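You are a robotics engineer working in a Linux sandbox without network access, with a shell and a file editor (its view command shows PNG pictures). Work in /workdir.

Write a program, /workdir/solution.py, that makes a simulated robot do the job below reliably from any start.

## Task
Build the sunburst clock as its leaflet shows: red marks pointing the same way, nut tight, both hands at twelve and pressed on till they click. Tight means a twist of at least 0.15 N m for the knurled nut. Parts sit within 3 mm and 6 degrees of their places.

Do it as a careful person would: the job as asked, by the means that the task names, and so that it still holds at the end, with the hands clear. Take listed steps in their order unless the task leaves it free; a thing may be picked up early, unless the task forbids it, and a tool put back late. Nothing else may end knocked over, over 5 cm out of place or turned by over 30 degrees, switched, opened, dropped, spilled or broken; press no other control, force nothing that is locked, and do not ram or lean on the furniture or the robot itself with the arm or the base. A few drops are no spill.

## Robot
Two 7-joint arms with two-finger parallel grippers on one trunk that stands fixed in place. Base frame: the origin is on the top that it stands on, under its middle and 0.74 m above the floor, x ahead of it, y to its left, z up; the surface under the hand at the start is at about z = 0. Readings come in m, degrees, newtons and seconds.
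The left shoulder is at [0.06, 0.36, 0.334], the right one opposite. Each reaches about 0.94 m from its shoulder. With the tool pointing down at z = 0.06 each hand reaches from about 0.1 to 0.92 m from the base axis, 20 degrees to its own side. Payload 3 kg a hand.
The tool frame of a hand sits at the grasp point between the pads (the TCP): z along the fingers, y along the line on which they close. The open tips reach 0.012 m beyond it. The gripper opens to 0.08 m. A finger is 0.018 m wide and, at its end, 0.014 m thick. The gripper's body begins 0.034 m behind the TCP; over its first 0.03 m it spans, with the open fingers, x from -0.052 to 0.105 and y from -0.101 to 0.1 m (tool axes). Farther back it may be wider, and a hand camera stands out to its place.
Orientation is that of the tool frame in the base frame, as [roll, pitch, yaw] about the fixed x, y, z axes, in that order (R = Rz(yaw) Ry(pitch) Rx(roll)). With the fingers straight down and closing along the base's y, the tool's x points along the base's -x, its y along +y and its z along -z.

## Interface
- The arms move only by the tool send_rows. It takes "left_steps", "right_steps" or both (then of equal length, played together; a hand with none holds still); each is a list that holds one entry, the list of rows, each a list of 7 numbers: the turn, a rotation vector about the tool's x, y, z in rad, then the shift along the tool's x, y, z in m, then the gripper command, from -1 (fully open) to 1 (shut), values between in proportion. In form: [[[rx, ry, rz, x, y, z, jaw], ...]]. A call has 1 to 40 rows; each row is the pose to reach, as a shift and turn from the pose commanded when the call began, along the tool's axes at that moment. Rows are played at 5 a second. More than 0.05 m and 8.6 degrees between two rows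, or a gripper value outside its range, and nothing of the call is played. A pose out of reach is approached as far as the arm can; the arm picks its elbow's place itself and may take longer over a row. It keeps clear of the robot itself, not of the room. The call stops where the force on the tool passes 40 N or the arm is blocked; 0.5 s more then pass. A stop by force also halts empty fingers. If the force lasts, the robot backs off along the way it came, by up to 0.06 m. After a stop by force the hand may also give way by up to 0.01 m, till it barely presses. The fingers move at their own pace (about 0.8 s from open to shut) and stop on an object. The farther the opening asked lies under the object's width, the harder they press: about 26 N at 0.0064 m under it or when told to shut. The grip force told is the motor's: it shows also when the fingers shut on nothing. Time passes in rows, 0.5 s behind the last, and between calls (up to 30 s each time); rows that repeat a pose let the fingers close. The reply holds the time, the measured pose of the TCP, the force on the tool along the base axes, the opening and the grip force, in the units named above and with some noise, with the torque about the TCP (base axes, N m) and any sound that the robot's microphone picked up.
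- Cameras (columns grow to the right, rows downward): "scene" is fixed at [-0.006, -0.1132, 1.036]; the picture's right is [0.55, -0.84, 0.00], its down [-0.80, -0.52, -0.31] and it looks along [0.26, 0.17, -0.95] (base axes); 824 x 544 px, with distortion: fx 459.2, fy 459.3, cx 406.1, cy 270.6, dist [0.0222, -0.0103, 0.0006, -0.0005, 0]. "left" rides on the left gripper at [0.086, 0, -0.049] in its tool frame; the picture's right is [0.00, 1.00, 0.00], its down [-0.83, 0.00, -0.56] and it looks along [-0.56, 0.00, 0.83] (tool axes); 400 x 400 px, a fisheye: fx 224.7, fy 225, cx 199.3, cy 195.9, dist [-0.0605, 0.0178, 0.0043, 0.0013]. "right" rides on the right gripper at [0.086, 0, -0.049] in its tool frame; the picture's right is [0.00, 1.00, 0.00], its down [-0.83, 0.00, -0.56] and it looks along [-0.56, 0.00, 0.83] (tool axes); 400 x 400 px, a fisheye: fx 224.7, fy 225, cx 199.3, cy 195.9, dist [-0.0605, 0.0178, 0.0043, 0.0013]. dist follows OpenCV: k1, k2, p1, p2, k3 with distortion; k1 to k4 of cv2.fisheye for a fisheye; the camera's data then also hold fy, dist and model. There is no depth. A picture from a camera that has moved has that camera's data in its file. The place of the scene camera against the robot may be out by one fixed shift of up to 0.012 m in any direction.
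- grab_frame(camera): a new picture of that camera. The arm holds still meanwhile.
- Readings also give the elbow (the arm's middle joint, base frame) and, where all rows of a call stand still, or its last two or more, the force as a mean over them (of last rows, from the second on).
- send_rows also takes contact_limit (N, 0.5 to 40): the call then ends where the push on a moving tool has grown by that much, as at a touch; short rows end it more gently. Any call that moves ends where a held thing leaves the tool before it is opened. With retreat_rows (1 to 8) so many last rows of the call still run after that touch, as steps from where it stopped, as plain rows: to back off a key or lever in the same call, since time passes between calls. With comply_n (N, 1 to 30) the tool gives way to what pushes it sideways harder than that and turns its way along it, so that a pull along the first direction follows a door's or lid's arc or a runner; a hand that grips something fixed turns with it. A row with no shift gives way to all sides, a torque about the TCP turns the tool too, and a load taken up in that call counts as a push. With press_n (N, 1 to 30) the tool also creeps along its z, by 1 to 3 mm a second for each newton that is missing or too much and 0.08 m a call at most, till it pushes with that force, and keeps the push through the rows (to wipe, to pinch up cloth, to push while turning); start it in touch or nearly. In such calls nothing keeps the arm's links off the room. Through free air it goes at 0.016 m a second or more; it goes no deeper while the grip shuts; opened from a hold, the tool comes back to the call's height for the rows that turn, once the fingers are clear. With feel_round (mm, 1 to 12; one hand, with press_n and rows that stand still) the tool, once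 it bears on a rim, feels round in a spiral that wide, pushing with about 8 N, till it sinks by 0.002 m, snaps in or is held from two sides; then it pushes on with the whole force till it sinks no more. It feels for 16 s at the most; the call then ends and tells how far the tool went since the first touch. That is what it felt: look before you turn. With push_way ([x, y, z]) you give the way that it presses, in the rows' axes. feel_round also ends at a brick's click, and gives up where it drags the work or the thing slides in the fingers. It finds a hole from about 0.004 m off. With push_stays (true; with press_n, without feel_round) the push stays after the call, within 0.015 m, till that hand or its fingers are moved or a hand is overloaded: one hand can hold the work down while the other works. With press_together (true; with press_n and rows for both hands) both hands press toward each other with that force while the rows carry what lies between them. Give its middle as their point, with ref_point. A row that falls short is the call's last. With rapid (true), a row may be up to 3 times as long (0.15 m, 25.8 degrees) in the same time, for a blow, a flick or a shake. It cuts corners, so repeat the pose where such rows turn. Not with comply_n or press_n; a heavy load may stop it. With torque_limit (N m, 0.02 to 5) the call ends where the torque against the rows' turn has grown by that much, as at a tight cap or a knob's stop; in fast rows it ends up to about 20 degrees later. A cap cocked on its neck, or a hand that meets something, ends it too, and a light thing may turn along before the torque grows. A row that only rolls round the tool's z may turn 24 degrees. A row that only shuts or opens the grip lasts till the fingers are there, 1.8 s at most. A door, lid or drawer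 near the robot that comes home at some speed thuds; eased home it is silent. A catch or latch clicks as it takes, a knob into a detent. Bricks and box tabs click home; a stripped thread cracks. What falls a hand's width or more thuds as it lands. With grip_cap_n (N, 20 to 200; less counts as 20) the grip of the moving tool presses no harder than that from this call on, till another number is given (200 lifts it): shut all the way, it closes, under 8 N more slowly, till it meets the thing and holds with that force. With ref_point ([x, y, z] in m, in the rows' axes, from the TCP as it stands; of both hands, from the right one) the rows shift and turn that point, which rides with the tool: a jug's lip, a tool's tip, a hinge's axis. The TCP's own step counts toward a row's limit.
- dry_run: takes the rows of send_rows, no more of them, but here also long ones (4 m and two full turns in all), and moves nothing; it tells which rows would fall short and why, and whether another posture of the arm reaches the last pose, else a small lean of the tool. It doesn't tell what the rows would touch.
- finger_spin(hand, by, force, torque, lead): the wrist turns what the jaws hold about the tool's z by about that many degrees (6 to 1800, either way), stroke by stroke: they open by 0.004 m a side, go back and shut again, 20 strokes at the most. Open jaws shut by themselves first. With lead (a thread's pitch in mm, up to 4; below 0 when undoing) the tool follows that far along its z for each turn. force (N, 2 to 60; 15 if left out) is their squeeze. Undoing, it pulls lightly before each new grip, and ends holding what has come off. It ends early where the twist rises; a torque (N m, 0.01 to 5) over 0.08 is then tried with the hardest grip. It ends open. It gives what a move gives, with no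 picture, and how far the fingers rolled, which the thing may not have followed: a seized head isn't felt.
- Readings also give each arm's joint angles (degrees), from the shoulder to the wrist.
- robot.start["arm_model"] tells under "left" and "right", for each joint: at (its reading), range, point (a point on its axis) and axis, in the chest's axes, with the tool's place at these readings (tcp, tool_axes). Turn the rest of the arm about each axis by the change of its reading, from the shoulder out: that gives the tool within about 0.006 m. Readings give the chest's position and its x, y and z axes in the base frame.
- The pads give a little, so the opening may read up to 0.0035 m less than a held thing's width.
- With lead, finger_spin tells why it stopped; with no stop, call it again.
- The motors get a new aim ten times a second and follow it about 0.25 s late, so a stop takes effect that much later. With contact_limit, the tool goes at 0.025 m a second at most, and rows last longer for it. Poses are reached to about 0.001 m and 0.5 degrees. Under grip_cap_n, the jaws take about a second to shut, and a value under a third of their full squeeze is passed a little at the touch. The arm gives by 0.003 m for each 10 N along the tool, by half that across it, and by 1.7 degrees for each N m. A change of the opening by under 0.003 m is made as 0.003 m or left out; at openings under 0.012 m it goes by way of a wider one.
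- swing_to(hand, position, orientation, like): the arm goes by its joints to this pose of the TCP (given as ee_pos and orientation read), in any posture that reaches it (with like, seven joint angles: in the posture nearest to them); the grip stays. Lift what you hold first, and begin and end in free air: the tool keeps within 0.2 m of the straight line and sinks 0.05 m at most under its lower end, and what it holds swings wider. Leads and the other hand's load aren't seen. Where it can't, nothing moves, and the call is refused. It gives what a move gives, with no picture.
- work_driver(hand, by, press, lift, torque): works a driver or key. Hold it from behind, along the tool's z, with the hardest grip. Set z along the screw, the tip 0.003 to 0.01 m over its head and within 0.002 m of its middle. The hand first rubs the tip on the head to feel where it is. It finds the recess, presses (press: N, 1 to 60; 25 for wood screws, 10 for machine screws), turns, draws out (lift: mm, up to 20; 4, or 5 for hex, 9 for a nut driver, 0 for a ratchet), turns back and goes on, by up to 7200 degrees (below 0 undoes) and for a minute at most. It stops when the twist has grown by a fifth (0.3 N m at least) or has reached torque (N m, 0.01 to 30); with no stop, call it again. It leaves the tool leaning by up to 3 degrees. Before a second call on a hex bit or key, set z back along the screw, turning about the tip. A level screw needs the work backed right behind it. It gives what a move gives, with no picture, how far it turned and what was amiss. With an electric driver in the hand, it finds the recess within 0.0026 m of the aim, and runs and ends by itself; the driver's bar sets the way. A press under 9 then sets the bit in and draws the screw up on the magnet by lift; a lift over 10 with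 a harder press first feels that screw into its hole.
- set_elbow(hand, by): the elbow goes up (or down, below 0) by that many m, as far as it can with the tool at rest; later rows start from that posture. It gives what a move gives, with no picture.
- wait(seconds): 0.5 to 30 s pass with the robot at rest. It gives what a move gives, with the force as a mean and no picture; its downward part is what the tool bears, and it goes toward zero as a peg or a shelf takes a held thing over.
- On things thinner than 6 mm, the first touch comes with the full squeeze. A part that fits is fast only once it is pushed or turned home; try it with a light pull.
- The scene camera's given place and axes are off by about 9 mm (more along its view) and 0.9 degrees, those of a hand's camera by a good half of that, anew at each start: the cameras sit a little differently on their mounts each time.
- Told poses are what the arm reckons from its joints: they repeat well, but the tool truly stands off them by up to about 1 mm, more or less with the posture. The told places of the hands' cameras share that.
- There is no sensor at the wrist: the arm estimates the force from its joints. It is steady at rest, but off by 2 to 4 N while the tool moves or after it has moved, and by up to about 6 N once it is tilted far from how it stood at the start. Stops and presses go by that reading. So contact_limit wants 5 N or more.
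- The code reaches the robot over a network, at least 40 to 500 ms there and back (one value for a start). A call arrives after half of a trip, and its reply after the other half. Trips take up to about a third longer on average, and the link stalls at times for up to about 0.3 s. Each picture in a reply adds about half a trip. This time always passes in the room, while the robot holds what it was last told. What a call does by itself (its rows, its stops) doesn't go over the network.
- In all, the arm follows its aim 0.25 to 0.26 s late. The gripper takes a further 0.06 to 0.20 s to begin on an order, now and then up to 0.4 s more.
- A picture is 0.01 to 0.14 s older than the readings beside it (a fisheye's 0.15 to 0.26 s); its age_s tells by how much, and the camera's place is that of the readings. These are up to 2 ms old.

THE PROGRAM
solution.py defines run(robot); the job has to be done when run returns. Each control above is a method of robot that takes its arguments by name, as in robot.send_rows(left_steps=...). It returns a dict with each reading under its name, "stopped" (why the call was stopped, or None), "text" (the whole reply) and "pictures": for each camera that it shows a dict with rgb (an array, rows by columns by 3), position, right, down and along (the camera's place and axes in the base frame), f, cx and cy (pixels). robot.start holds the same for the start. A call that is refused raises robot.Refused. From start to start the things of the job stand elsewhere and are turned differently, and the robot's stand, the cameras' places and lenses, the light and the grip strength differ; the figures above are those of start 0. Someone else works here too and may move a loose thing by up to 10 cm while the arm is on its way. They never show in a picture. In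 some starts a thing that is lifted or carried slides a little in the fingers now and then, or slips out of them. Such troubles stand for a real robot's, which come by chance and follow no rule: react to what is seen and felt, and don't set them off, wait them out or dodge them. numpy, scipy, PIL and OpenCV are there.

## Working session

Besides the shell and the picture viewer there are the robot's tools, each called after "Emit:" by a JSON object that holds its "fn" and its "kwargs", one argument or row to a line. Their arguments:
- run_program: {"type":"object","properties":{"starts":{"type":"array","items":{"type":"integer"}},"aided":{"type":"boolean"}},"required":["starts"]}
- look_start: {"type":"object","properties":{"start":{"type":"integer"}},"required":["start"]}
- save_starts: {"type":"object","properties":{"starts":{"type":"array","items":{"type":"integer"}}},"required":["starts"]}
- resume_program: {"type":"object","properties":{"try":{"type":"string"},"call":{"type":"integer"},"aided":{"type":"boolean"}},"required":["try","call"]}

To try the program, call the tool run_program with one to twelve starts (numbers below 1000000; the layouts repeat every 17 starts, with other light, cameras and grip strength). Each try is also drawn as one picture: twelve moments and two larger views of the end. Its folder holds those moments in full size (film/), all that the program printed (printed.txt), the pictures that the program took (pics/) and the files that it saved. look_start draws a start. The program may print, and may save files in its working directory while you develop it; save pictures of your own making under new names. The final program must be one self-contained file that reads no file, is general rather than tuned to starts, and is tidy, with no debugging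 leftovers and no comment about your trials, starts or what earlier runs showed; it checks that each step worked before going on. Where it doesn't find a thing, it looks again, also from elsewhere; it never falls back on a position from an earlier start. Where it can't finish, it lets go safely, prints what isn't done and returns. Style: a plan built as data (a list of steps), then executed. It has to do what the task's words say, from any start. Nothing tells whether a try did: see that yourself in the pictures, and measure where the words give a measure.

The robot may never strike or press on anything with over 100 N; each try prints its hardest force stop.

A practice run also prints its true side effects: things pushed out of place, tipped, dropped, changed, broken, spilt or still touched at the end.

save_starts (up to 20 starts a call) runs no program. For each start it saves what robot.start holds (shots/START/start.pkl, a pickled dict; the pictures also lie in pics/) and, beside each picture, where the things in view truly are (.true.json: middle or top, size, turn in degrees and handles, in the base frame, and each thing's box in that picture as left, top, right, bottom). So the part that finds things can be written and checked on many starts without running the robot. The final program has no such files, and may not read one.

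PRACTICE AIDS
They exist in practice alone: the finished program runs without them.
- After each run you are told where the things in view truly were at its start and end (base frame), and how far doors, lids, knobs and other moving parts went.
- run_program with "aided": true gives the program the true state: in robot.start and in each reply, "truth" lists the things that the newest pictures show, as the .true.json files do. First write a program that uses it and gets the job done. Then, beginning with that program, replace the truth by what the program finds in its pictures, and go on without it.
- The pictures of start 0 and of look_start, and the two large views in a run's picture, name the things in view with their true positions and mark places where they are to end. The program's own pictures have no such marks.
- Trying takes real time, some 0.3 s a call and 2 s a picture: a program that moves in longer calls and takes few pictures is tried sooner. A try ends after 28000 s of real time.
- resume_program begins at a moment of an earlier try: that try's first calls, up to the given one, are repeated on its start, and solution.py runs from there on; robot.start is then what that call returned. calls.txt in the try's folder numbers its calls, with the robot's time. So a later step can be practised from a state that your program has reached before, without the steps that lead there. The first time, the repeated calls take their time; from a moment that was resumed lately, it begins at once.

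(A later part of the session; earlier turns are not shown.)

```bash
cd /workdir; ls; ls src dev; wc -l src/*; cat src/h_job.py
```

```text
__pycache__
clock.py
dev
pics
runs
shots
solution.py
src
start0
dev:
__pycache__
build.sh
cal1.py
cal_back_cam.npy
cal_back_tcp.npy
cal_lback_cam.npy
cals.pkl
data.py
g1.py
g2.py
g3.py
g4.py
g5.py
g_job_old.txt
gd.py
geo.py
gfit.py
gfit2.py
hops.py
hub.png
hubpics.py
keep
kin.py
kin0.py
lay.py
lib.py
m0.png
m1.png
m2.png
m3.png
m4.png
mont.py
mount.py
probe.py
probe2.py
probe3.py
probe4.py
probe5.py
probe6.py
probe7.py
probe8.py
probe9.py
pv.py
r1.txt
r2.txt
reach.py
sh1.py
show.py
show_fits.py
spy.py
src_v1
src_v2
t1.py
t10.py
t11.py
t12.py
t13.py
t14.py
t2.py
t3.py
t4.py
t5.py
t6.py
t7.py
t8.py
t9.py
t_kin.py
tight1.py
tri.py
v.png
v2.png
vis.py

src:
a_geom.py
b_shapes.py
c_view.py
d_kin.py
e_arm.py
f_bench.py
g_grip.py
h_job.py
i_plan.py
   77 src/a_geom.py
  162 src/b_shapes.py
  235 src/c_view.py
  292 src/d_kin.py
  156 src/e_arm.py
  250 src/f_bench.py
  291 src/g_grip.py
  320 src/h_job.py
   32 src/i_plan.py
 1815 total
# ---------------------------------------------------------------- building the clock

PIN_TOP, SHAFT_TOP, DIAL_FACE, HUB_HEIGHT = 0.025, 0.056, 0.029, 0.009
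NUT_OPENING, BESIDE_SHAFT = 0.036, 0.0055
NUT_GRIP_HEIGHT = DIAL_FACE + 0.003 + TIP
STROKE, THREAD_PITCH = 60.0, 1.2 * MM
# Twists in N m: enough if the fingers slip at it, and where the turning ends if they do not.
TIGHT, FIRM = 0.16, 0.26
NEARLY_SEATED = 1.5 * MM
BALL_REACH = 0.1328
BALL_GRIPS = [grip_at((*spun((BALL_REACH, 0), angle), 0.001), angle + yaw, tilt, 0.0136, 0.011)
              for angle, (yaw, tilt) in product(range(30, 360, 60), ((180, -8), (180, -15), (0, 35), (0, 45)))]
GRIP_PRESS, TIP_PRESSES = 19, (22, 26, 30, 34)
# The ways in which a part may have slid in the fingers, in the tool's frame.
SLIDES = [np.eye(4), *(shift(x, 0, z) for x, z in product((-0.005, 0, 0.005), (-0.004, 0.004))),
          *(shift(z=0.008) @ turn(axis, angle) @ shift(z=-0.008)
            for axis, angle in product("yz", (-32, -24, -16, -8, 8, 16, 24, 32)))]


def along_thread(tool, angle):
    return tool @ turn("z", angle) @ shift(z=THREAD_PITCH * angle / 360)


class Job(Picker):
    """The steps of the plan."""

    def see_held(self, arm, view):
        """Brings the pose of the part in the fingers up to date."""
        def fit_held(guess, spread, reach):
            return fit(shape, [view], guess, spread, reach, carrier=lambda view: view.tool)

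        self.check_hold(arm)
        shape, before = arm.held.shape, arm.held.pose
        held = fit_held(before, leeway(1, 0.05, 0.5, 2) if shape in SMALL else leeway(1, 0.3, 1, 2), 4)
        if held.quality < 0.6 or apart(held.pose, before) > 1.2 * MM:
            slid = max((fit_held(slide @ before, leeway(2, 2, 3, 4), 8) for slide in SLIDES),
                       key=lambda thing: thing.quality)
            held = slid if slid.quality > held.quality + 0.08 else held
        if held.quality < 0.45:
            raise Setback(f"the {shape.name} has shifted in the fingers")
        if shape is NUT:
            held.pose = held.pose @ turn("z", -heading(inv(before) @ held.pose))
        arm.held = view.held = held

    def see_both(self, arm):
        """Looks at the held part and at the back; False if the back has moved too far to go straight on."""
        view, before = arm.look(), self.back
        self.see_held(arm, view)
        return self.see_back(arm, view) and apart(before, self.back) < 0.012

    def goal(self, arm, place, above=0.0):
        """The tool pose that has the held part so far above its place."""
        return self.back @ lifted(place, above) @ inv(arm.held.pose)

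    def offset(self, arm, place):
        """The held part's pose in the frame of its place."""
        return inv(self.back @ place) @ arm.tool @ arm.held.pose

    def carry_over(self, arm, place):
        """Brings the held part above its place, wherever the back now lies."""
        for _ in range(4):
            posture = self.posture_over(arm, self.goal(arm, place), arm.posture, arm.gap)[1]
            if posture is None:
                self.set_down(arm)
                raise Setback("the part has to be taken another way round")
            arm.swing(posture)
            if self.see_both(arm) and arm.at(raised(self.goal(arm, place), arm.gap), 0.012):
                return
        raise Setback("the clock back does not stay in place")

    def lower(self, arm, place, play):
        """Lowers the held part over its pins or shaft till it is within play of its place."""
        entry = (PIN_TOP if arm.held.shape in RAYS else SHAFT_TOP) - place[2, 3]

        def stuck():
            self.check_hold(arm)
            return self.offset(arm, place)[2, 3] > play

        for spiral in (2.0, 3.0, 4.0):
            arm.move(self.goal(arm, place, entry + 0.004), 0.005, contact_limit=TOUCH + 2)
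            if not self.see_both(arm):
                raise Setback("the clock back moved as the part came")
            arm.move(self.goal(arm, place, entry + 0.002))
            arm.glide(self.goal(arm, place, -MM), MM, contact_limit=TOUCH)
            for options in ({}, {"feel_round": spiral}):
                if stuck():
                    arm.press(8, [np.eye(4)] * 12, **options)
                    arm.ease()
            if not stuck():
                return
            arm.rise(entry + 0.004 - self.offset(arm, place)[2, 3], 0.003)
        raise Setback(f"the {arm.held.shape.name} does not go down to its place")

    def in_place(self, part, view):
        seen = fit(part.shape, [view], self.back @ part.pose, leeway(2, 1.5, 1.5, 2), 4)
        off = inv(self.back @ part.pose) @ seen.pose
        return (seen.quality > 0.5 and norm(off[:2, 3]) < 0.0025 and off[2, 3] < 0.003 and lean(off) < 3.5
                and (part.shape is NUT or abs(heading(off)) < 5))

    def check_placed(self, arm):
        """Looks, from up to three sides, whether the part that was let go last is at its place."""
        part = self.mounted[-1]
        for view in chain([arm.look()], islice(self.views_of(arm, carry(self.back, part.pose[:3, 3]), 0.17), 2)):
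            if self.see_back(arm, view) and self.in_place(part, view):
                return
        self.mounted.pop()
        self.lose(part.shape, self.back @ part.pose)
        raise Setback(f"the {part.shape.name} is not at its place")

    def lay(self, step):
        """Lays a ray, the dial or the nut on the back."""
        arm = self.pick(step.shape, step.place)
        self.carry_over(arm, step.place)
        self.lower(arm, step.place, 1.2 * MM if step.shape is NUT else 1.8 * MM)
        self.let_go(arm)
        self.mounted.append(Thing(step.shape, step.place))
        self.check_placed(arm)

    def on_axis(self, height, yaw):
        return shift(*carry(self.back, (0, 0, height))) @ downward(yaw)

    def stand_for(self, arm, height, stroke):
        """Cost, yaw and posture over the clock's axis, with room to go down to a height and roll by a stroke."""
        options = []
        for yaw in range(-180, 180, 15):
            start = self.on_axis(height, yaw)
            tools = [start @ turn("z", stroke), start, lifted(start)]
            cost, posture = self.room.best_posture(arm.side, tools, arm.posture, NUT_OPENING)
            options.append((cost + self.misgiving(arm, start), yaw, posture))
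        return min(options, key=lambda option: option[:2])

    def check_back(self, arm):
        before = self.back
        if not self.see_back(arm, arm.look()) or apart(before, self.back) > 0.012:
            raise Setback("the clock back moved as the hand came")

    def stand_on_axis(self, arm, height, gap, stroke):
        """Brings a hand over the clock's axis, a little above a height; returns its yaw."""
        _, yaw, posture = self.stand_for(arm, height, stroke)
        if posture is None:
            raise Setback("the clock is out of reach")
        self.barred.append((arm.side, self.on_axis(height, yaw)))
        arm.set_jaw(gap)
        arm.swing(posture)
        self.check_back(arm)
        arm.move(self.on_axis(height + 0.016, yaw), 0.005, contact_limit=TOUCH + 2)
        return yaw

    def choose_ball(self):
        """The arm, grip and posture for holding the clock that leave the other arm most room at the nut."""
        best = Choice(np.inf, Thing(BACK, self.back), None, None, None, PARKED[0])
        for arm, grip in product(self.arms.values(), BALL_GRIPS):
            tool = self.back @ grip.tool
            with self.room.supposing(self.other(arm).side, PARKED[0]):
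                cost, posture = self.posture_over(arm, tool, arm.posture, grip.opening)
            cost += self.misgiving(arm, tool)
            if cost + 1 < best.cost and self.has_room(best.thing, grip):
                with self.room.supposing(arm.side, followed(arm.side, posture, tool)):
                    cost += self.stand_for(self.other(arm), NUT_GRIP_HEIGHT, STROKE)[0]
                if cost < best.cost:
                    best = best._replace(cost=cost, arm=arm, grip=grip, posture=posture)
        if best.arm is None:
            raise Setback("the clock is out of reach")
        return best

    def steady_clock(self):
        """Takes hold of one of the clock's balls, so that it cannot turn with the nut; returns that arm."""
        _, _, arm, grip, posture, parked = self.choose_ball()
        self.barred.append((arm.side, self.back @ grip.tool))
        self.other(arm).park(parked)
        arm.set_jaw(grip.opening)
        arm.swing(posture)
        self.check_back(arm)
        arm.move(raised(self.back @ grip.tool, grip.opening, 0.026), 0.005, contact_limit=TOUCH + 2)
        self.close_on(arm, Thing(BACK, self.back), grip)
        return arm

    def nut_height(self, arm):
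        """How high the nut's underside is over the dial's face."""
        view = arm.look()
        back = self.fit_back([view], self.back, leeway(2, 1, 0.3, 1), 6)
        if not is_back(back, True) or apart(back.pose, self.back) > 0.004:
            raise Setback("the clock back moved under the hand")
        seen = max((fit(NUT, [view], back.pose @ shift(z=DIAL_FACE + z * MM), leeway(0.2, 1.5, 0.1, 1), 3)
                    for z in (1, 4, 7)), key=lambda thing: thing.quality)
        if seen.quality < 0.45:
            raise Setback("the nut is not seen on its thread")
        height = (inv(back.pose) @ seen.pose)[2, 3]
        self.mounted[-1].pose = shift(z=height)
        return height - DIAL_FACE

    def screw(self, arm, start, angle):
        """Rolls the hand to an angle of the stroke, and holds it there for the force to be read."""
        goal = along_thread(start, angle)
        stopped = arm.rows([inv(arm.aim) @ stop for stop in between(arm.aim, goal, 0.01, 22.0) + [goal] * 3])
        if stopped:
            raise Setback(f"the hand was stopped at the nut ({stopped})")

    def run_down(self, arm, start, strokes):
        """Turns the loose nut by up to four strokes."""
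        stroke = [inv(arm.aim) @ along_thread(start, STROKE * third / 3) for third in (0, 1, 2, 3, 3, 3, 2, 1, 0, 0)]
        if arm.rows(stroke * strokes, ([0.0] * 5 + [NUT_OPENING] * 5) * strokes, torque_limit=0.45):
            arm.set_jaw(NUT_OPENING)
            self.screw(arm, start, 0)

    def wring(self, arm, start):
        """One stroke in small steps, till the twist is firm; returns the greatest twist."""
        holder = self.other(arm)

        def twist_at(angle):
            self.screw(arm, start, angle)
            return np.cross(arm.reply[holder.side + "_mean force"], holder.tool[:3, 3] - self.back[:3, 3])[2]

        idle, angle, greatest = twist_at(0), 0, 0.0
        arm.set_jaw(0.0)
        if abs(arm.gap - 0.025) > 0.003 or arm.reply[holder.side + "_finger_gap"] < 0.009:
            raise Setback("the fingers did not close well on the nut and the clock")
        while angle < STROKE and greatest < FIRM:
            angle = min(angle + (15 if greatest < 0.06 else 5), STROKE)
            greatest = max(greatest, twist_at(angle) - idle)
        arm.set_jaw(NUT_OPENING)
        self.screw(arm, start, 0)
        return greatest

    def tighten(self, step):
        """One hand holds the clock; the other runs the nut down its thread and turns it tight."""
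        holder = self.steady_clock()
        arm = self.other(holder)
        start = self.on_axis(NUT_GRIP_HEIGHT, self.stand_on_axis(arm, NUT_GRIP_HEIGHT, NUT_OPENING, STROKE))
        arm.move(start, 0.002, contact_limit=TOUCH + 1)
        twists = [0.0, 0.0]
        for _ in range(30):
            height = self.nut_height(arm)
            if height > NEARLY_SEATED:
                self.run_down(arm, start, min(1 + int((height - NEARLY_SEATED) / THREAD_PITCH * 360 / STROKE), 4))
            elif twists[-1] >= FIRM or sorted(twists)[-2] >= TIGHT:
                arm.withdraw()
                return self.let_go(holder)
            else:
                twists.append(self.wring(arm, start))
        raise Setback("the nut does not get tight")

    def press_home(self, arm, forces, clicks):
        """Presses harder and harder till a further click is heard."""
        for force in forces:
            if arm.clicks == clicks:
                arm.press(force, [np.eye(4)] * 6)
        height = (inv(self.back) @ arm.tool)[2, 3]
        arm.ease()
        return height

    def push_with_tips(self, place):
        """Pushes a hub home with the fingertips, close beside the shaft, and returns the arm."""
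        home = place[2, 3] + HUB_HEIGHT + TIP

        def cost(arm):
            with self.room.supposing(self.other(arm).side, PARKED[0]):
                return self.stand_for(arm, home, 0.0)[0] + (arm.posture[0] < -35)

        arm = min(self.arms.values(), key=cost)
        self.other(arm).park()
        yaw = self.stand_on_axis(arm, home, BESIDE_SHAFT, 0.0)
        clicks = arm.clicks
        arm.glide(self.on_axis(home - MM, yaw), MM, contact_limit=TOUCH)
        height = self.press_home(arm, TIP_PRESSES, clicks)
        if arm.clicks == clicks and abs(height - home) > 0.7 * MM:
            raise Setback("it did not click")
        arm.withdraw()
        return arm

    def press_on(self, step):
        """Sets a hand on its shaft, pointing at twelve, and presses it till it clicks."""
        clicked = False
        if self.mounted[-1].shape is not step.shape:
            arm = self.pick(step.shape, step.place)
            self.carry_over(arm, step.place)
            clicks = arm.clicks
            self.lower(arm, step.place, 2.5 * MM)
            if arm.clicks == clicks and self.see_both(arm):
                hub = arm.aim @ arm.held.pose
                arm.glide(hub @ turn("z", -heading(self.offset(arm, step.place))) @ inv(arm.held.pose))
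            self.press_home(arm, [GRIP_PRESS], clicks)
            clicked = arm.clicks > clicks
            self.let_go(arm)
            self.mounted.append(Thing(step.shape, step.place))
        self.check_placed(arm if clicked else self.push_with_tips(step.place))

    def stand_clear(self, step):
        for arm in self.arms.values():
            arm.withdraw()
            arm.park()

    def recover(self):
        """After a setback: puts down what is held and brings the hands up, empty."""
        for arm in self.arms.values():
            try:
                self.check_hold(arm)
                if arm.held is None and arm.jaw == 0:
                    arm.ease()
                    arm.set_jaw(arm.gap + 0.006)
                arm.withdraw()
                if arm.held is not None:
                    in_the_way = arm.held.shape in RAYS or apart(self.taken_from, self.back) < 0.17
                    self.set_down(arm, [] if in_the_way else [self.taken_from])
            except Setback as setback:
                print(f"While recovering: {setback}")

    def carry_out(self, step):
        """Tries a step till it has worked; False if it does not."""
        self.barred = []
        for _ in range(ATTEMPTS):
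            try:
                step.action(self, step)
                return True
            except Setback as setback:
                print(f"{step.name}: {setback}")
                self.recover()
        return False
```

```bash
cd /workdir; cat src/g_grip.py; cat src/i_plan.py
```

```text
# ---------------------------------------------------------------- taking hold

TIP_CLEARANCE = 1.6 * MM
TOUCH = 6.0
BASE_RADIUS = 0.088
STRAINED = 9.0
SKEWS = (0, 12, -12, 22, -22, 30, -30, 38, -38)

# The tool's pose in the part's frame before and after the jaws have closed, the part's width there,
# the opening that the jaws need, and how much is against that grip.
Grip = namedtuple("Grip", "tool closed width opening drawback")
Choice = namedtuple("Choice", "cost thing arm grip posture parked")


def grip_at(spot, yaw, tilt, width, play, drawback=0.0, aside=0.0, skew=0.0, short=0.0):
    """A grip with the fingers' lowest corner just above a spot. Set aside or skewed, it pulls the part in."""
    sine, cosine = np.sin(np.radians(tilt)), np.cos(np.radians(tilt))
    over = shift(*spot) @ shift(z=TIP_CLEARANCE + TIP * cosine + 0.009 * abs(sine)) @ turn("z", yaw)
    fingers = shift(0.002 * sine + short * np.sign(tilt)) @ downward(0, tilt)
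    opening = (width + 0.018 * abs(np.sin(np.radians(skew)))) / np.cos(np.radians(skew)) + 2 * abs(aside) + play
    drawback += (1.5 + abs(tilt) / 10 if tilt else 0) + abs(skew) / 3 + (abs(aside) + short) / (6 * MM)
    return Grip(over @ turn("z", skew) @ shift(y=aside) @ fingers, over @ fingers, width, opening, drawback)


def ray_width(shape, x):
    return 2 * np.interp(x - np.clip(x, -0.009, 0.009), *shape.corners[2::-1, :2].T)


def grips(shape, tilts=(0, -10, 15, 30)):
    """The grips with which a part can be set on the back."""
    yaws = range(-180, 180, 15)
    if shape in RAYS:
        return [grip_at((x, 0, 0), yaw, tilt, ray_width(shape, x), 0.0055, yaw / 200 + max(-60 * x, 100 * x))
                for x, yaw, tilt in product((0, -0.025, -0.043, 0.025), (0, 180), tilts)]
    if shape is DIAL:
        return [grip_at((*spun((0.055, 0), angle), 0.003), angle + side, tilt, 0.005, 0.011)
                for angle, side, tilt in product(yaws, (90, -90), tilts)]
    if shape is NUT:
        return [grip_at((0, 0, 0), yaw, tilt, 0.026, 0.011) for yaw, tilt in product(yaws, tilts)]
    return [grip_at((0, 0, 0), yaw, tilt, 0.012, 0.011, 4 * np.sin(np.radians(yaw)) ** 2 + (180 - abs(yaw)) / 200)
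            for yaw, tilt in product(yaws, tilts)]


def fetching_grips(shape):
    """The grips with which a part can at least be taken out of a tight place."""
    tilts = (0, -10, -20, -30, 15, 30, 38, 45, 52)
    if shape in RAYS:
        return [grip_at((x, 0, 0), yaw, tilt, ray_width(shape, x), 0.0055, 60 * abs(x), skew=skew)
                for x, yaw, tilt, skew in product((0, -0.025, -0.04, 0.022, 0.045), (0, 180), tilts[:-1], SKEWS)
                if x < shape.corners[0, 0] - 0.02]
    if shape is DIAL:
        return grips(shape, tilts)
    width = 0.026 if shape is NUT else 0.012
    return [grip_at((0, 0, 0), yaw, tilt, width, 0.006, aside=share * (OPEN - width - 0.006) / 2, short=short)
            for yaw, tilt, share, short in product(range(-180, 180, 10), tilts, (0, 0.5, -0.5, 1, -1), (0, 0.004))
            if abs(tilt) >= 30 or not short]


def lowest_points(gap):
    """Points in the ends of the open fingers and on the lower edges of the gripper, in the tool's frame."""
    across = np.linspace(gap / 2, gap / 2 + 0.015, 5)
    fingers = product(np.linspace(-0.01, 0.01, 6), np.r_[across, -across], TIP - np.array([0, 0.007, 0.014]))
    edges = [(x, y, z) for x, z in ((-0.053, -0.044), (0.103, -0.055)) for y in np.linspace(-0.03, 0.03, 13)]
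    return np.array([*fingers, *edges])


def flat(thing):
    return level(thing.pose, thing.pose[2, 3])


class Picker(Bench):
    """Picks loose parts up and lays them down."""

    def __init__(self, robot):
        super().__init__(robot)
        self.barred = []
        self.taken_from = None

    def has_room(self, thing, grip):
        """Whether the fingers, and the part as they pull it in, stay clear of the other parts."""
        points = carry(grip.tool, lowest_points(grip.opening))
        if not np.allclose(grip.tool, grip.closed):
            points = np.vstack([points, carry(grip.tool @ inv(grip.closed), thing.shape.corners)])
        points = carry(thing.pose, points)
        for other in [*self.loose, Thing(BACK, self.back), *self.clock(self.back)]:
            local = carry(inv(other.pose), points)
            tops = other.shape.top_at(local)
            if other is not thing and ((tops > 0) & (local[:, 2] < tops + 0.5 * MM)).any():
                return False
        return min(norm(points[:, :2] - root[:2, 3], axis=1).min() for root in ROOT.values()) > BASE_RADIUS

    def posture_over(self, arm, tool, near, gap):
        """Cost and posture above a pose, from which the tool can go straight to it."""
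        return self.room.best_posture(arm.side, [tool, raised(tool, gap)], near, gap)

    def misgiving(self, arm, tool):
        """A cost for poses near those at which this step has already failed."""
        return sum(8 * np.exp(-apart(tool, failed) / 0.03 - angle_of(inv(tool) @ failed) / 30)
                   for side, failed in self.barred if side == arm.side)

    def choose(self, things, candidates, place=None):
        """The best part, arm and grip; with a place on the back, one that can also set it there."""
        best = Choice(np.inf, None, None, None, None, None)
        for grip, thing in product(sorted(candidates, key=lambda grip: grip.drawback), things):
            tool = thing.pose @ grip.tool
            if grip.drawback + 1 > best.cost or not hand_fits(tool, grip.opening) or not self.has_room(thing, grip):
                continue
            for parked, arm in product(range(len(PARKED)), self.arms.values()):
                cost = grip.drawback + 1.5 * bool(parked) + (arm.posture[0] < -35) + self.misgiving(arm, tool)
                if cost + 1 > best.cost:
                    continue
                with self.room.supposing(self.other(arm).side, PARKED[parked]):
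                    strain, posture = self.posture_over(arm, tool, arm.posture, grip.opening)
                    cost += strain
                    if cost < best.cost and place is not None:
                        cost += self.posture_over(arm, self.back @ place @ grip.tool, posture, grip.opening)[0]
                if cost < best.cost:
                    best = Choice(cost, thing, arm, grip, posture, PARKED[parked])
        return best if best.thing else None

    def recognise(self, shape, view, near):
        """The best fit of a shape in a close picture, near a pose."""
        guesses = [near, *search(shape, [view], near[:2, 3], 0.025, near[2, 3], 0.0015, 2)]
        return max((fit(shape, [view], guess, leeway(3, 0.6, 0.3, 3), 6) for guess in guesses),
                   key=lambda thing: thing.quality)

    def confirm(self, thing, view):
        """Brings a loose part and its neighbours up to date; False if it is not where it was taken to be."""
        before, seen = thing.pose, self.recognise(thing.shape, view, thing.pose)
        if thing.shape in HANDS:
            rival = self.recognise(HANDS[1 - HANDS.index(thing.shape)], view, before)
            if rival.quality > max(seen.quality + 0.03, 0.6):
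                self.loose = [other for other in self.loose if other.shape is not rival.shape]
                self.loose.append(Thing(rival.shape, flat(rival)))
                seen.quality = 0.0
        if seen.quality < 0.5:
            self.loose.remove(thing)
            self.lose(thing.shape, before)
            return False
        for other in self.loose:
            if other is not thing and apart(other.pose, before) < 0.08:
                neighbour = fit(other.shape, [view], other.pose, leeway(2, 0.5, 0.3, 2), 4)
                other.pose = flat(neighbour) if neighbour.quality > 0.7 else other.pose
        thing.pose = flat(seen)
        if thing.shape is NUT:
            thing.pose[:3, :3] = before[:3, :3]
        return apart(thing.pose, before) < 0.012 and angle_of(inv(before) @ thing.pose) < 8

    def approach(self, choice):
        """Brings the hand close above a loose part; returns two pictures of it, or None if it is elsewhere."""
        _, thing, arm, grip, posture, parked = choice
        self.barred.append((arm.side, thing.pose @ grip.tool))
        self.other(arm).park(parked)
        arm.set_jaw(grip.opening)
        arm.swing(posture)
        high = arm.look()
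        if self.confirm(thing, high) and self.has_room(thing, grip):
            arm.move(raised(thing.pose @ grip.tool, grip.opening, 0.016), 0.005, contact_limit=TOUCH + 2)
            low = arm.look()
            seen = fit(thing.shape, [low], thing.pose, leeway(1, 0.5, 0.3, 1), 4)
            if seen.quality > 0.5:
                thing.pose = flat(seen)
                return [high, low]
            arm.withdraw()
        self.barred.pop()
        return None

    def feel_height(self, arm, thing, grip):
        """The height of what a small part lies on, by a light touch of the fingertips beside it."""
        arm.move(lifted(thing.pose @ grip.tool, 2 * MM), 0.003, contact_limit=TOUCH + 1)
        arm.glide(lifted(thing.pose @ grip.tool, -4 * MM), 0.7 * MM, contact_limit=TOUCH)
        arm.press(4)
        height = arm.tool[2, 3] - grip.tool[2, 3] + TIP_CLEARANCE
        arm.ease()
        if abs(height - thing.pose[2, 3]) > 2.5 * MM:
            raise Setback(f"the fingers met something beside the {thing.shape.name}")
        return height

    def close_on(self, arm, thing, grip):
        arm.move(thing.pose @ grip.tool, 0.002, contact_limit=TOUCH + 1)
        if not np.allclose(grip.tool, grip.closed):
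            gaps = list(np.arange(grip.opening, grip.width, -0.0035))
            arm.rows([np.eye(4)] * len(gaps), gaps)
        arm.set_jaw(0.0)
        if not -(0.007 if thing.shape in RAYS else 0.004) < arm.gap - grip.width < 0.003:
            raise Setback(f"the fingers did not close well on the {thing.shape.name}")

    def lift(self, arm, thing, grip, in_hand):
        self.barred.pop()
        self.loose.remove(thing)
        self.taken_from = arm.tool @ in_hand
        arm.held, arm.held_gap = Thing(thing.shape, in_hand), arm.gap
        arm.glide(raised(arm.aim, grip.opening), 0.015)

    def take(self, choice, views):
        """Grips a part, lifts it, and learns exactly how it sits in the fingers."""
        _, thing, arm, grip, _, _ = choice
        small = thing.shape in SMALL
        if small:
            where, spread = level(thing.pose, self.feel_height(arm, thing, grip)), leeway(1, 0.02, 0.1, 2)
        else:
            where, spread = thing.pose, leeway(1, 0.7, 0.3, 1)
        thing.pose = flat(fit(thing.shape, views, where, spread, 3))
        self.close_on(arm, thing, grip)
        view = arm.look()
        spread = leeway(1, 0.02 if small else 0.1, 0.3, 2)
        seen = fit(thing.shape, [view], thing.pose, spread, 4)
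        if seen.quality < 0.55:
            slid = level(self.recognise(thing.shape, view, thing.pose).pose, thing.pose[2, 3])
            slid = fit(thing.shape, [view], slid, spread, 3)
            seen = slid if slid.quality > seen.quality + 0.1 and thing.shape is not NUT else seen
        if seen.quality < 0.4:
            raise Setback(f"the {thing.shape.name} moved as the fingers closed")
        self.lift(arm, thing, grip, inv(view.tool) @ seen.pose)

    def fetch(self, choice):
        """Moves a part from a tight place to one where the hand has more room."""
        _, thing, arm, grip, _, _ = choice
        self.close_on(arm, thing, grip)
        view = arm.look()
        where = level(view.tool @ inv(grip.closed), thing.pose[2, 3])
        seen = self.recognise(thing.shape, view, where)
        if thing.shape is not NUT and seen.quality > 0.5 and apart(seen.pose, where) < 0.015:
            where = level(seen.pose, where[2, 3])
        self.lift(arm, thing, grip, inv(view.tool) @ where)
        self.set_down(arm)

    def pick(self, shape, place):
        """Picks up a loose part for a place on the back and returns the arm that holds it."""
        fetched = False
        for _ in range(6):
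            things = [thing for thing in self.loose if thing.shape is shape] or self.look_for(shape)
            choice = direct = self.choose(things, grips(shape), place)
            if direct is None or (direct.cost > STRAINED and not fetched):
                detour = self.choose(things, fetching_grips(shape))
                if detour and (direct is None or detour.cost + 4 < direct.cost):
                    choice = detour
            if choice is None:
                self.loose = [thing for thing in self.loose if thing.shape is not shape]
                self.lose(shape, things[0].pose)
                raise Setback(f"the {shape.name} is out of reach")
            views = self.approach(choice)
            if views and choice is direct:
                self.take(choice, views)
                return choice.arm
            if views:
                self.fetch(choice)
                fetched = True
        raise Setback(f"the {shape.name} is not where it was seen")

    def check_hold(self, arm):
        """Raises a setback, and notes where to look, if the part has left the fingers."""
        if arm.held is not None and arm.gap < arm.held_gap - 0.003:
            shape, arm.held = arm.held.shape, None
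            self.lose(shape, arm.tool)
            raise Setback(f"the {shape.name} slipped out of the fingers")

    def let_go(self, arm):
        arm.set_jaw(arm.gap + 0.01)
        arm.held = None
        arm.withdraw()

    def free_spots(self, shape):
        """Poses with room for a part, away from the arms' bases: on the rays' rest, or near where the others lay."""
        spots, outline, headings = self.ray_places, shape.corners, [0]
        if shape not in RAYS:
            corners = [*self.kit_places, self.back[:2, 3]]
            spots = [shift(*np.mean(four, 0)) for four in combinations_with_replacement(corners, 4)]
            outline, headings = np.vstack([outline, np.c_[circle(0.025)[::30], np.zeros(7)]]), range(0, 360, 45)

        def crampedness(spot):
            return sum(np.exp(-apart(spot, post) / 0.05) for post in (*ROOT.values(), shift(-0.02), self.back))

        return (spot @ turn("z", angle) for spot, angle in product(sorted(spots, key=crampedness), headings)
                if self.vacant(carry(spot @ turn("z", angle), outline)[:, :2], 0.11 if shape in RAYS else 0.165).all())

    def set_down(self, arm, first=()):
        """Lays what the arm holds on the first free spot that it reaches, or else back where it was."""
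        for spot in chain(first, self.free_spots(arm.held.shape), [self.taken_from]):
            goal = spot @ inv(arm.held.pose)
            posture = self.posture_over(arm, goal, arm.posture, arm.gap + 0.01)[1]
            if posture is not None and arm.route(posture):
                arm.swing(posture)
                self.check_hold(arm)
                arm.glide(lifted(goal, 3 * MM), 0.005, contact_limit=TOUCH + 2)
                arm.glide(lifted(goal, -2 * MM), MM, contact_limit=TOUCH)
                self.loose.append(Thing(arm.held.shape, spot))
                return self.let_go(arm)
        raise Setback(f"there is no free spot for the {arm.held.shape.name}")


# ---------------------------------------------------------------- the plan

Step = namedtuple("Step", "name action shape place", defaults=(None, None))
ATTEMPTS = 8


def ray_step(shape, hour):
    return Step(f"{shape.name} at {hour}", Job.lay, shape, turn("z", -30 * hour) @ shift(0.088, 0, 0.018))


STAND_CLEAR = Step("hands clear", Job.stand_clear)
PLAN = [
    Step("parts found", Job.survey),
    *(ray_step(BROWN_RAY, hour) for hour in (12, 4, 8)),
    *(ray_step(TEAL_RAY, hour) for hour in (2, 6, 10)),
    Step("dial on, red marks the same way", Job.lay, DIAL, shift(z=0.026)),
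    Step("nut on its thread", Job.lay, NUT, shift(z=0.0363)),
    Step("nut tight", Job.tighten),
    Step("hour hand at twelve", Job.press_on, HOUR_HAND, shift(z=0.039)),
    Step("minute hand at twelve", Job.press_on, MINUTE_HAND, shift(z=0.048)),
    STAND_CLEAR,
]


def run(robot):
    job = Job(robot)
    for number, step in enumerate(PLAN):
        if not job.carry_out(step):
            job.carry_out(STAND_CLEAR)
            print("Not done:", "; ".join(left.name for left in PLAN[number:]))
            return
    print("The clock is built.")
```

```bash
cd /workdir; cat src/e_arm.py; cat src/f_bench.py
```

```text
# ---------------------------------------------------------------- one arm

OPEN = 0.08
GIVE = 0.3 * MM
LONGEST_SWING = np.array([50, 40, 50, 40, 90, 50, 170])
# Out of the way to the side, with the shoulder's bulges turned different ways.
PARKED = np.array([[-50.0, -25, 0, 130, 0, 75, -45], [5, -25, -55, 122, -20, 70, -45],
                   [45, -20, -95, 112, -20, 62, -45], [-100, -15, 35, 125, 9, 68, -45]])


class Arm:
    """One arm with its gripper and camera. Its poses are kept in the frame of that camera's data."""

    def __init__(self, robot, side, room):
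        self.robot, self.side, self.room = robot, side, room
        self.mount = Mount()
        self.chance = np.random.default_rng(0)
        self.offsets = []
        self.jaw = OPEN
        self.held, self.held_gap = None, 0.0
        self.clicks = 0
        self.read(robot.start)

    def read(self, reply, aim=None):
        """Takes in a reply. The pose last aimed at is kept for as long as the tool follows it."""
        name = self.side + "_"
        self.reading = np.array(reply[name + "ee_pos"])
        self.tool = pose(self.reading + (np.mean(self.offsets[-8:], 0) if self.offsets else 0),
                         Rotation.from_euler("xyz", reply[name + "orientation"], degrees=True).as_matrix())
        self.aim = aim if aim is not None and self.at(aim) and not reply["stopped"] else self.tool
        self.gap = reply[name + "finger_gap"]
        self.force = np.array(reply[name + "force"])
        self.room.postures[self.side] = np.array(reply[name + "joint angles"])
        self.reply = reply
        self.clicks += any(line.startswith("heard") and ("snap" in line or "click" in line)
                           for line in reply["text"].splitlines())
        return reply

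    def at(self, goal, within=1.1 * MM):
        return norm(self.tool[:3, 3] - goal[:3, 3]) < within and angle_of(inv(self.tool) @ goal) < within / MM

    @property
    def posture(self):
        return self.room.postures[self.side]

    def load(self):
        """Balls round the fingers and what they hold."""
        balls = [(TOOL, 0, way * (self.gap / 2 + 0.008), z, r)
                 for way in (1, -1) for z, r in ((0.002, 0.011), (-0.02, 0.016))]
        if self.held is not None:
            balls += [(TOOL, *point, 0.004) for point in carry(self.held.pose, self.held.shape.corners)]
        return np.array(balls)

    def look(self):
        self.rows([np.eye(4)])
        picture = self.robot.grab_frame(camera=self.side)["pictures"][self.side]
        view = View(picture, self.mount, self.gap, self.held)
        self.offsets.append(view.tool[:3, 3] - self.reading)
        self.tool = view.tool
        return view

    def rows(self, steps, gaps=None, **options):
        """Plays steps that are given in the tool's frame; returns why they were stopped, or None."""
        rows = [[*map(float, untwist(step)[[3, 4, 5, 0, 1, 2]]), float(np.clip(1 - 2 * gap / OPEN, -1, 1))]
                for step, gap in zip(steps, gaps or [self.jaw] * len(steps))]
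        try:
            reply = self.robot.send_rows(**{self.side + "_steps": [rows]}, **options)
        except self.robot.Refused as refusal:
            raise Setback(f"the {self.side} arm refused a move ({refusal})")
        return self.read(reply, None if "press_n" in options else self.aim @ steps[-1])["stopped"]

    def glide(self, goal, step=0.025, **options):
        """Moves the tool straight toward the goal; returns why it stopped, or None."""
        stops = between(self.aim, goal, step)
        for first in range(0, len(stops), 40):
            stopped = self.rows([inv(self.aim) @ stop for stop in stops[first:first + 40]], **options)
            if stopped:
                return stopped
        return None

    def move(self, goal, step=0.025, **options):
        """A straight move through free air."""
        for _ in range(3):
            stopped = self.glide(goal, step, **options)
            if self.at(goal):
                return
        if not self.at(goal, 2.5 * MM):
            raise Setback(f"the {self.side} arm did not get there ({stopped or 'out of reach'})")

    def rise(self, by, step=0.025):
        return self.glide(shift(z=by) @ self.aim, step)

    def withdraw(self):
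        """Rises out of whatever the fingers are among."""
        lowest = (carry(self.tool, self.load()[:, 1:4])[:, 2] - self.load()[:, 4]).min()
        if lowest < TRAVEL_HEIGHT:
            self.glide(raised(self.aim, self.gap, TRAVEL_HEIGHT + 0.005 - lowest), 0.012)

    def press(self, force, steps=(np.eye(4),) * 4, **options):
        """Pushes straight down with this force while the steps are played."""
        return self.rows(steps, press_n=force, push_way=(-self.tool[2, :3]).tolist(), **options)

    def ease(self):
        """Takes back the push that is left after pressing."""
        self.rise(np.clip(self.force[2], 0, 40) * GIVE)

    def set_jaw(self, gap):
        self.jaw = gap
        self.rows([np.eye(4)] * 3)

    def route(self, goal, roundabout=False):
        return self.room.route(self.side, goal, self.gap, self.load(), self.chance, roundabout)

    def swing(self, goal):
        """Takes the arm by its joints to a posture, on a way that keeps clear of everything."""
        if self.jaw == 0 and self.held is None:
            raise Setback(f"the {self.side} hand has not let go")
        for attempt in range(4):
            route = self.route(goal, attempt > 0)
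            if route is None:
                break
            try:
                for start, end in zip([self.posture, *route], route):
                    for posture in np.linspace(start, end, 2 + int((abs(end - start) / LONGEST_SWING).max()))[1:]:
                        self.hop(posture)
                return
            except self.robot.Refused:
                continue
        raise Setback(f"the {self.side} arm found no free way")

    def hop(self, posture, halvings=3):
        """One swing; with a load, the robot may accept it only in shorter pieces."""
        tool = tool_of(self.side, posture)
        try:
            reply = self.read(self.robot.swing_to(
                hand=self.side, position=tool[:3, 3].tolist(), like=posture.tolist(),
                orientation=Rotation.from_matrix(tool[:3, :3]).as_euler("xyz", degrees=True).tolist()))
        except self.robot.Refused:
            if not halvings:
                raise
            self.hop((self.posture + posture) / 2, halvings - 1)
            return self.hop(posture, halvings - 1)
        if reply["stopped"]:
            raise Setback(f"the {self.side} arm was stopped ({reply['stopped']})")

    def swing_to(self, tool):
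        _, posture = self.room.best_posture(self.side, [tool], self.posture, self.gap, self.load())
        if posture is None:
            raise Setback(f"the {self.side} arm cannot stand there")
        self.swing(posture)

    def park(self, posture=PARKED[0]):
        if abs(self.posture - posture)[:6].max() > 12:
            self.swing(np.r_[posture[:6], np.clip(self.posture[6], -140, 50)])


# ---------------------------------------------------------------- what lies where

TABLE_MIDDLE, TABLE_EXTENT = (0.28, -0.08), (0.38, 0.68)
# Camera places (x, y to the arm's own side, z) and tilts from which the table is seen.
LOOKOUTS = [((0.32, 0.10, 0.40), 10), ((0.17, 0.15, 0.37), 20), ((0.32, 0.42, 0.40), 20)]
# Distance, yaw and tilt of the views of the back that calibrate a camera, with spares.
CALIBRATION_VIEWS = [(0.24, -20, 30), (0.17, -20, 0), (0.16, 70, 15), (0.15, 150, 0),
                     (0.2, 30, 20), (0.19, 110, 10), (0.2, -70, 10), (0.22, 0, 0), (0.22, 90, 0)]
KIT = [(DIAL, 1), (NUT, 1), (MINUTE_HAND, 1), (HOUR_HAND, 1), (BROWN_RAY, 3), (TEAL_RAY, 3)]
RAYS, HANDS = (BROWN_RAY, TEAL_RAY), (HOUR_HAND, MINUTE_HAND)
SMALL = (NUT, *HANDS)
# The heights at which a loose part may lie: on the rays' rest; on the back, the rays and the dial.
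REST_HEIGHT, ON_CLOCK = 0.01, (0.018, 0.026, 0.029)
SEARCH_PLACES = list(product((0.42, 0.18), (-0.25, 0.25, -0.5, 0.0, 0.5)))


def apart(a, b):
    return norm(a[:2, 3] - b[:2, 3])


def on_table(shape):
    return (0.0, REST_HEIGHT) if shape in RAYS else (0.0,)


def share_found(thing, pieces):
    """How much of these pieces of its outline was found, or None if too few were in sight."""
    found = np.concatenate([m.found[pieces[m.pieces]] for m in thing.matches])
    return found.mean() if len(found) >= 5 else None


def is_back(back, heading_known):
    """Whether a fit agrees with the back's rings, its spokes and its red mark."""
    spokes, mark = share_found(back, BACK.edges.bulge > 0), share_found(back, BACK.edges.tone == "red")
    return back.quality > 0.5 and (spokes or 0) > 0.5 and (heading_known if mark is None else mark > 0.4)


class Bench:
    """The arms, and what their cameras have found out about the table."""

    def __init__(self, robot):
        self.room = Room()
        self.arms = {side: Arm(robot, side, self.room) for side in SIDES}
        self.back = None
        self.mounted = []
        self.loose = []
        self.lost = {}
        self.kit_places, self.ray_places = [], []

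    def other(self, arm):
        return self.arms[SIDES[1 - SIDES.index(arm.side)]]

    def set_back(self, where):
        self.back = self.room.clock = where

    def clock(self, back):
        """The parts that are on the back, where they are when it lies at this pose."""
        return [Thing(part.shape, back @ part.pose) for part in self.mounted]

    def covers(self, view, back):
        held = [Thing(view.held.shape, view.tool @ view.held.pose)] if view.held else []
        return self.clock(back) + held

    def fit_back(self, views, guess, spread, reach):
        return fit(BACK, views, guess, spread, reach, self.covers)

    def seek_back(self, view):
        """The back, wherever it lies in this picture, or None."""
        if self.back is None:
            guesses = search(BACK, [view], TABLE_MIDDLE, TABLE_EXTENT, 0.0, 0.004, 3)
        else:
            way = heading(self.back)
            guesses = search(BACK, [view], self.back[:2, 3], 0.13, 0.0, 0.003, 3, (way - 28, way + 28))
        spread = leeway(4, 1.5, 0.3, 2) if view.mount.calibrated else leeway(8, 8, 1, 3)
        nearest = max((self.fit_back([view], guess, spread, 8) for guess in guesses),
                      key=lambda back: back.quality, default=None)
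        if nearest is None:
            return None
        for angle in (0, 60, -60, 120, -120, 180):
            back = self.fit_back([view], nearest.pose @ turn("z", angle), spread, 3)
            if is_back(back, self.back is not None and not angle):
                return back
        return None

    def see_back(self, arm, view):
        """Brings the back's pose up to date; False if the arm had to go and look for it."""
        back = self.fit_back([view], self.back, leeway(2, 1, 0.3, 1), 6)
        back = back if is_back(back, True) else self.seek_back(view)
        if back:
            self.set_back(back.pose)
            return True
        arm.withdraw()
        for view in chain(self.views_of(arm, self.back[:3, 3], 0.28), self.lookouts(arm)):
            back = self.seek_back(view)
            if back:
                self.set_back(back.pose)
                return False
        raise Setback("the clock back is out of sight")

    def views_of(self, arm, place, distance):
        """Pictures of a place from the sides that the arm gets to."""
        self.other(arm).park()
        for yaw in (0, 90, -90, 45, -45, 180):
            for tilt in (15, 35):
                try:
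                    arm.swing_to(camera_on(place, distance, yaw, tilt))
                except Setback:
                    continue
                yield arm.look()
                break

    def lookouts(self, arm, places=LOOKOUTS):
        """Takes a picture from each of these places that the arm gets to."""
        self.other(arm).park()
        for (x, y, z), tilt in places:
            try:
                arm.swing_to(camera_at((x, y if arm.side == "left" else -y, z), 0, tilt))
            except Setback:
                continue
            yield arm.look()

    def find_back_and_leaflet(self):
        for arm in self.arms.values():
            for view in self.lookouts(arm):
                if self.room.leaflet is None:
                    guesses = search(LEAFLET, [view], (0.52, -0.1), (0.2, 0.36), 0.0, 0.004, 1, (-25, 25))
                    leaflets = [fit(LEAFLET, [view], guess, leeway(10, 6, 1, 3), 8) for guess in guesses]
                    if leaflets and leaflets[0].quality > 0.75:
                        self.room.leaflet = level(leaflets[0].pose, 0.0)
                back = self.seek_back(view)
                if back:
                    self.set_back(level(back.pose, 0.0))
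                if self.back is not None and self.room.leaflet is not None:
                    return
        if self.back is None:
            raise Setback("the clock back was not found")

    def calibrate(self, arm):
        """Learns how the arm's camera sits, from views of the back."""
        self.other(arm).park()
        views, backs = [], []
        for distance, yaw, tilt in CALIBRATION_VIEWS * 2:
            try:
                arm.swing_to(camera_on(carry(self.back, (0, 0, 0.018)), distance,
                                       -yaw if arm.side == "left" else yaw, tilt))
            except Setback:
                continue
            view = arm.look()
            back = self.seek_back(view)
            if back is None:
                continue
            if apart(back.pose, self.back) > 0.03:
                views, backs = [], []
            self.set_back(level(back.pose, 0.0))
            views, backs = views[-3:] + [view], backs[-3:] + [back]
            if len(views) == 4:
                error, where, worst = calibrate(views, backs)
                if worst < 0.7:
                    arm.mount.error, arm.mount.calibrated = error, True
                    backs = [self.fit_back([view], where, leeway(1, 1, 0.3, 0.3), 2) for view in views]
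                    arm.mount.error, where, _ = calibrate(views, backs)
                    return self.set_back(where)
        raise Setback(f"the {arm.side} camera could not be calibrated")

    def vacant(self, places, keep_off=0.11):
        """Where a part could lie that is not yet known, at least keep_off from the clock's axis."""
        vacant = norm(places - self.back[:2, 3], axis=-1) >= keep_off
        for x, y, radius in ((0.05, 0.36, 0.08), (0.05, -0.36, 0.08), (-0.01, 0, 0.06)):
            vacant &= norm(places - (x, y), axis=-1) > radius
        if self.room.leaflet is not None:
            x, y = np.moveaxis((places - self.room.leaflet[:2, 3]) @ self.room.leaflet[:2, :2], -1, 0)
            vacant &= (x < 0) | (abs(y) > LEAFLET_WIDTH / 2)
        for thing in self.loose:
            outline = carry(thing.pose, thing.shape.corners)[:, :2]
            for corner in np.linspace(outline, outline.mean(0), 6).reshape(-1, 2):
                vacant &= norm(places - corner, axis=-1) > 0.012
        return vacant

    def seek(self, shape, views, count, centre=TABLE_MIDDLE, extent=TABLE_EXTENT, heights=(0.0,), shun=()):
        """Notes up to so many more loose parts of a shape, away from the places to shun."""
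        shun = [*shun, *(part.pose for part in self.clock(self.back) if part.shape is shape)]
        things = []
        for z in heights:
            def vacant(places):
                free = self.vacant(places, 0.0 if z > REST_HEIGHT else 0.065 if self.kit_places else 0.11)
                for where in shun:
                    free &= norm(places - where[:2, 3], axis=-1) > 0.015
                return free

            guesses = search(shape, views, centre, extent, z, 0.003 if shape is DIAL else 0.002, 4 * count + 2,
                             vacant=vacant)
            things += [fit(shape, views, guess, leeway(3, 0.5, 0.3, 6), 3) for guess in guesses]
        found = []
        for thing in things:
            thing.quality *= min(2.2 * sum(len(m.found) for m in thing.matches) / len(shape.edges.bulge), 1)
        for thing in sorted(things, key=lambda thing: -thing.quality):
            if thing.quality > 0.5 and len(found) < count and self.vacant(thing.pose[:2, 3], 0.0):
                found.append(Thing(shape, level(thing.pose, thing.pose[2, 3]), thing.quality))
                self.loose.append(found[-1])
        return found

    def seek_near(self, shape, place, shun=()):
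        """Looks closely round a place for one more loose part of a shape."""
        on_clock = norm(place[:2] - self.back[:2, 3]) < 0.2
        for arm in sorted(self.arms.values(), key=lambda arm: abs(ROOT[arm.side][1, 3] - place[1])):
            views = list(islice(self.views_of(arm, np.r_[place[:2], 0.0], 0.25), 2))
            if views:
                back = on_clock and self.seek_back(views[-1])
                if back:
                    self.set_back(back.pose)
                found = self.seek(shape, views, 1, place[:2], 0.15, on_table(shape) + ON_CLOCK * int(on_clock), shun)
                if found:
                    return found
        return []

    def look_for(self, shape):
        """Finds a part that is missing: where it was last seen, then all over the table, then more closely."""
        lost = self.lost.get(shape, [])
        found = self.seek_near(shape, lost[-1][:3, 3]) if lost else []
        if not found:
            views = [view for arm in self.arms.values() for view in self.lookouts(arm)]
            found = self.seek(shape, views, 1, heights=on_table(shape), shun=lost)
        for place in [self.back[:2, 3], *SEARCH_PLACES]:
            found = found or self.seek_near(shape, np.array(place))
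        if not found:
            raise Setback(f"no {shape.name} was found")
        return found

    def lose(self, shape, where):
        """Notes that a part is not, or no longer, at this pose."""
        self.lost.setdefault(shape, []).append(where)

    def survey(self, step):
        """Finds the back and the leaflet, calibrates both cameras, and finds the loose parts."""
        for arm in self.arms.values():
            arm.rise(max(0.36 - arm.tool[2, 3], 0.01), 0.04)
        self.find_back_and_leaflet()
        views = []
        for arm in self.arms.values():
            if not arm.mount.calibrated:
                self.calibrate(arm)
            views += self.lookouts(arm)
        self.loose = []
        for shape, count in KIT:
            self.seek(shape, views, count, heights=on_table(shape)[-1:])
        self.kit_places = [thing.pose[:2, 3] for thing in self.loose if thing.shape not in RAYS]
        self.ray_places = [thing.pose for thing in self.loose if thing.shape in RAYS]
        if self.ray_places:
            self.room.clutter = level(np.median(self.ray_places, 0), 0.0) @ shift(0.095)
```

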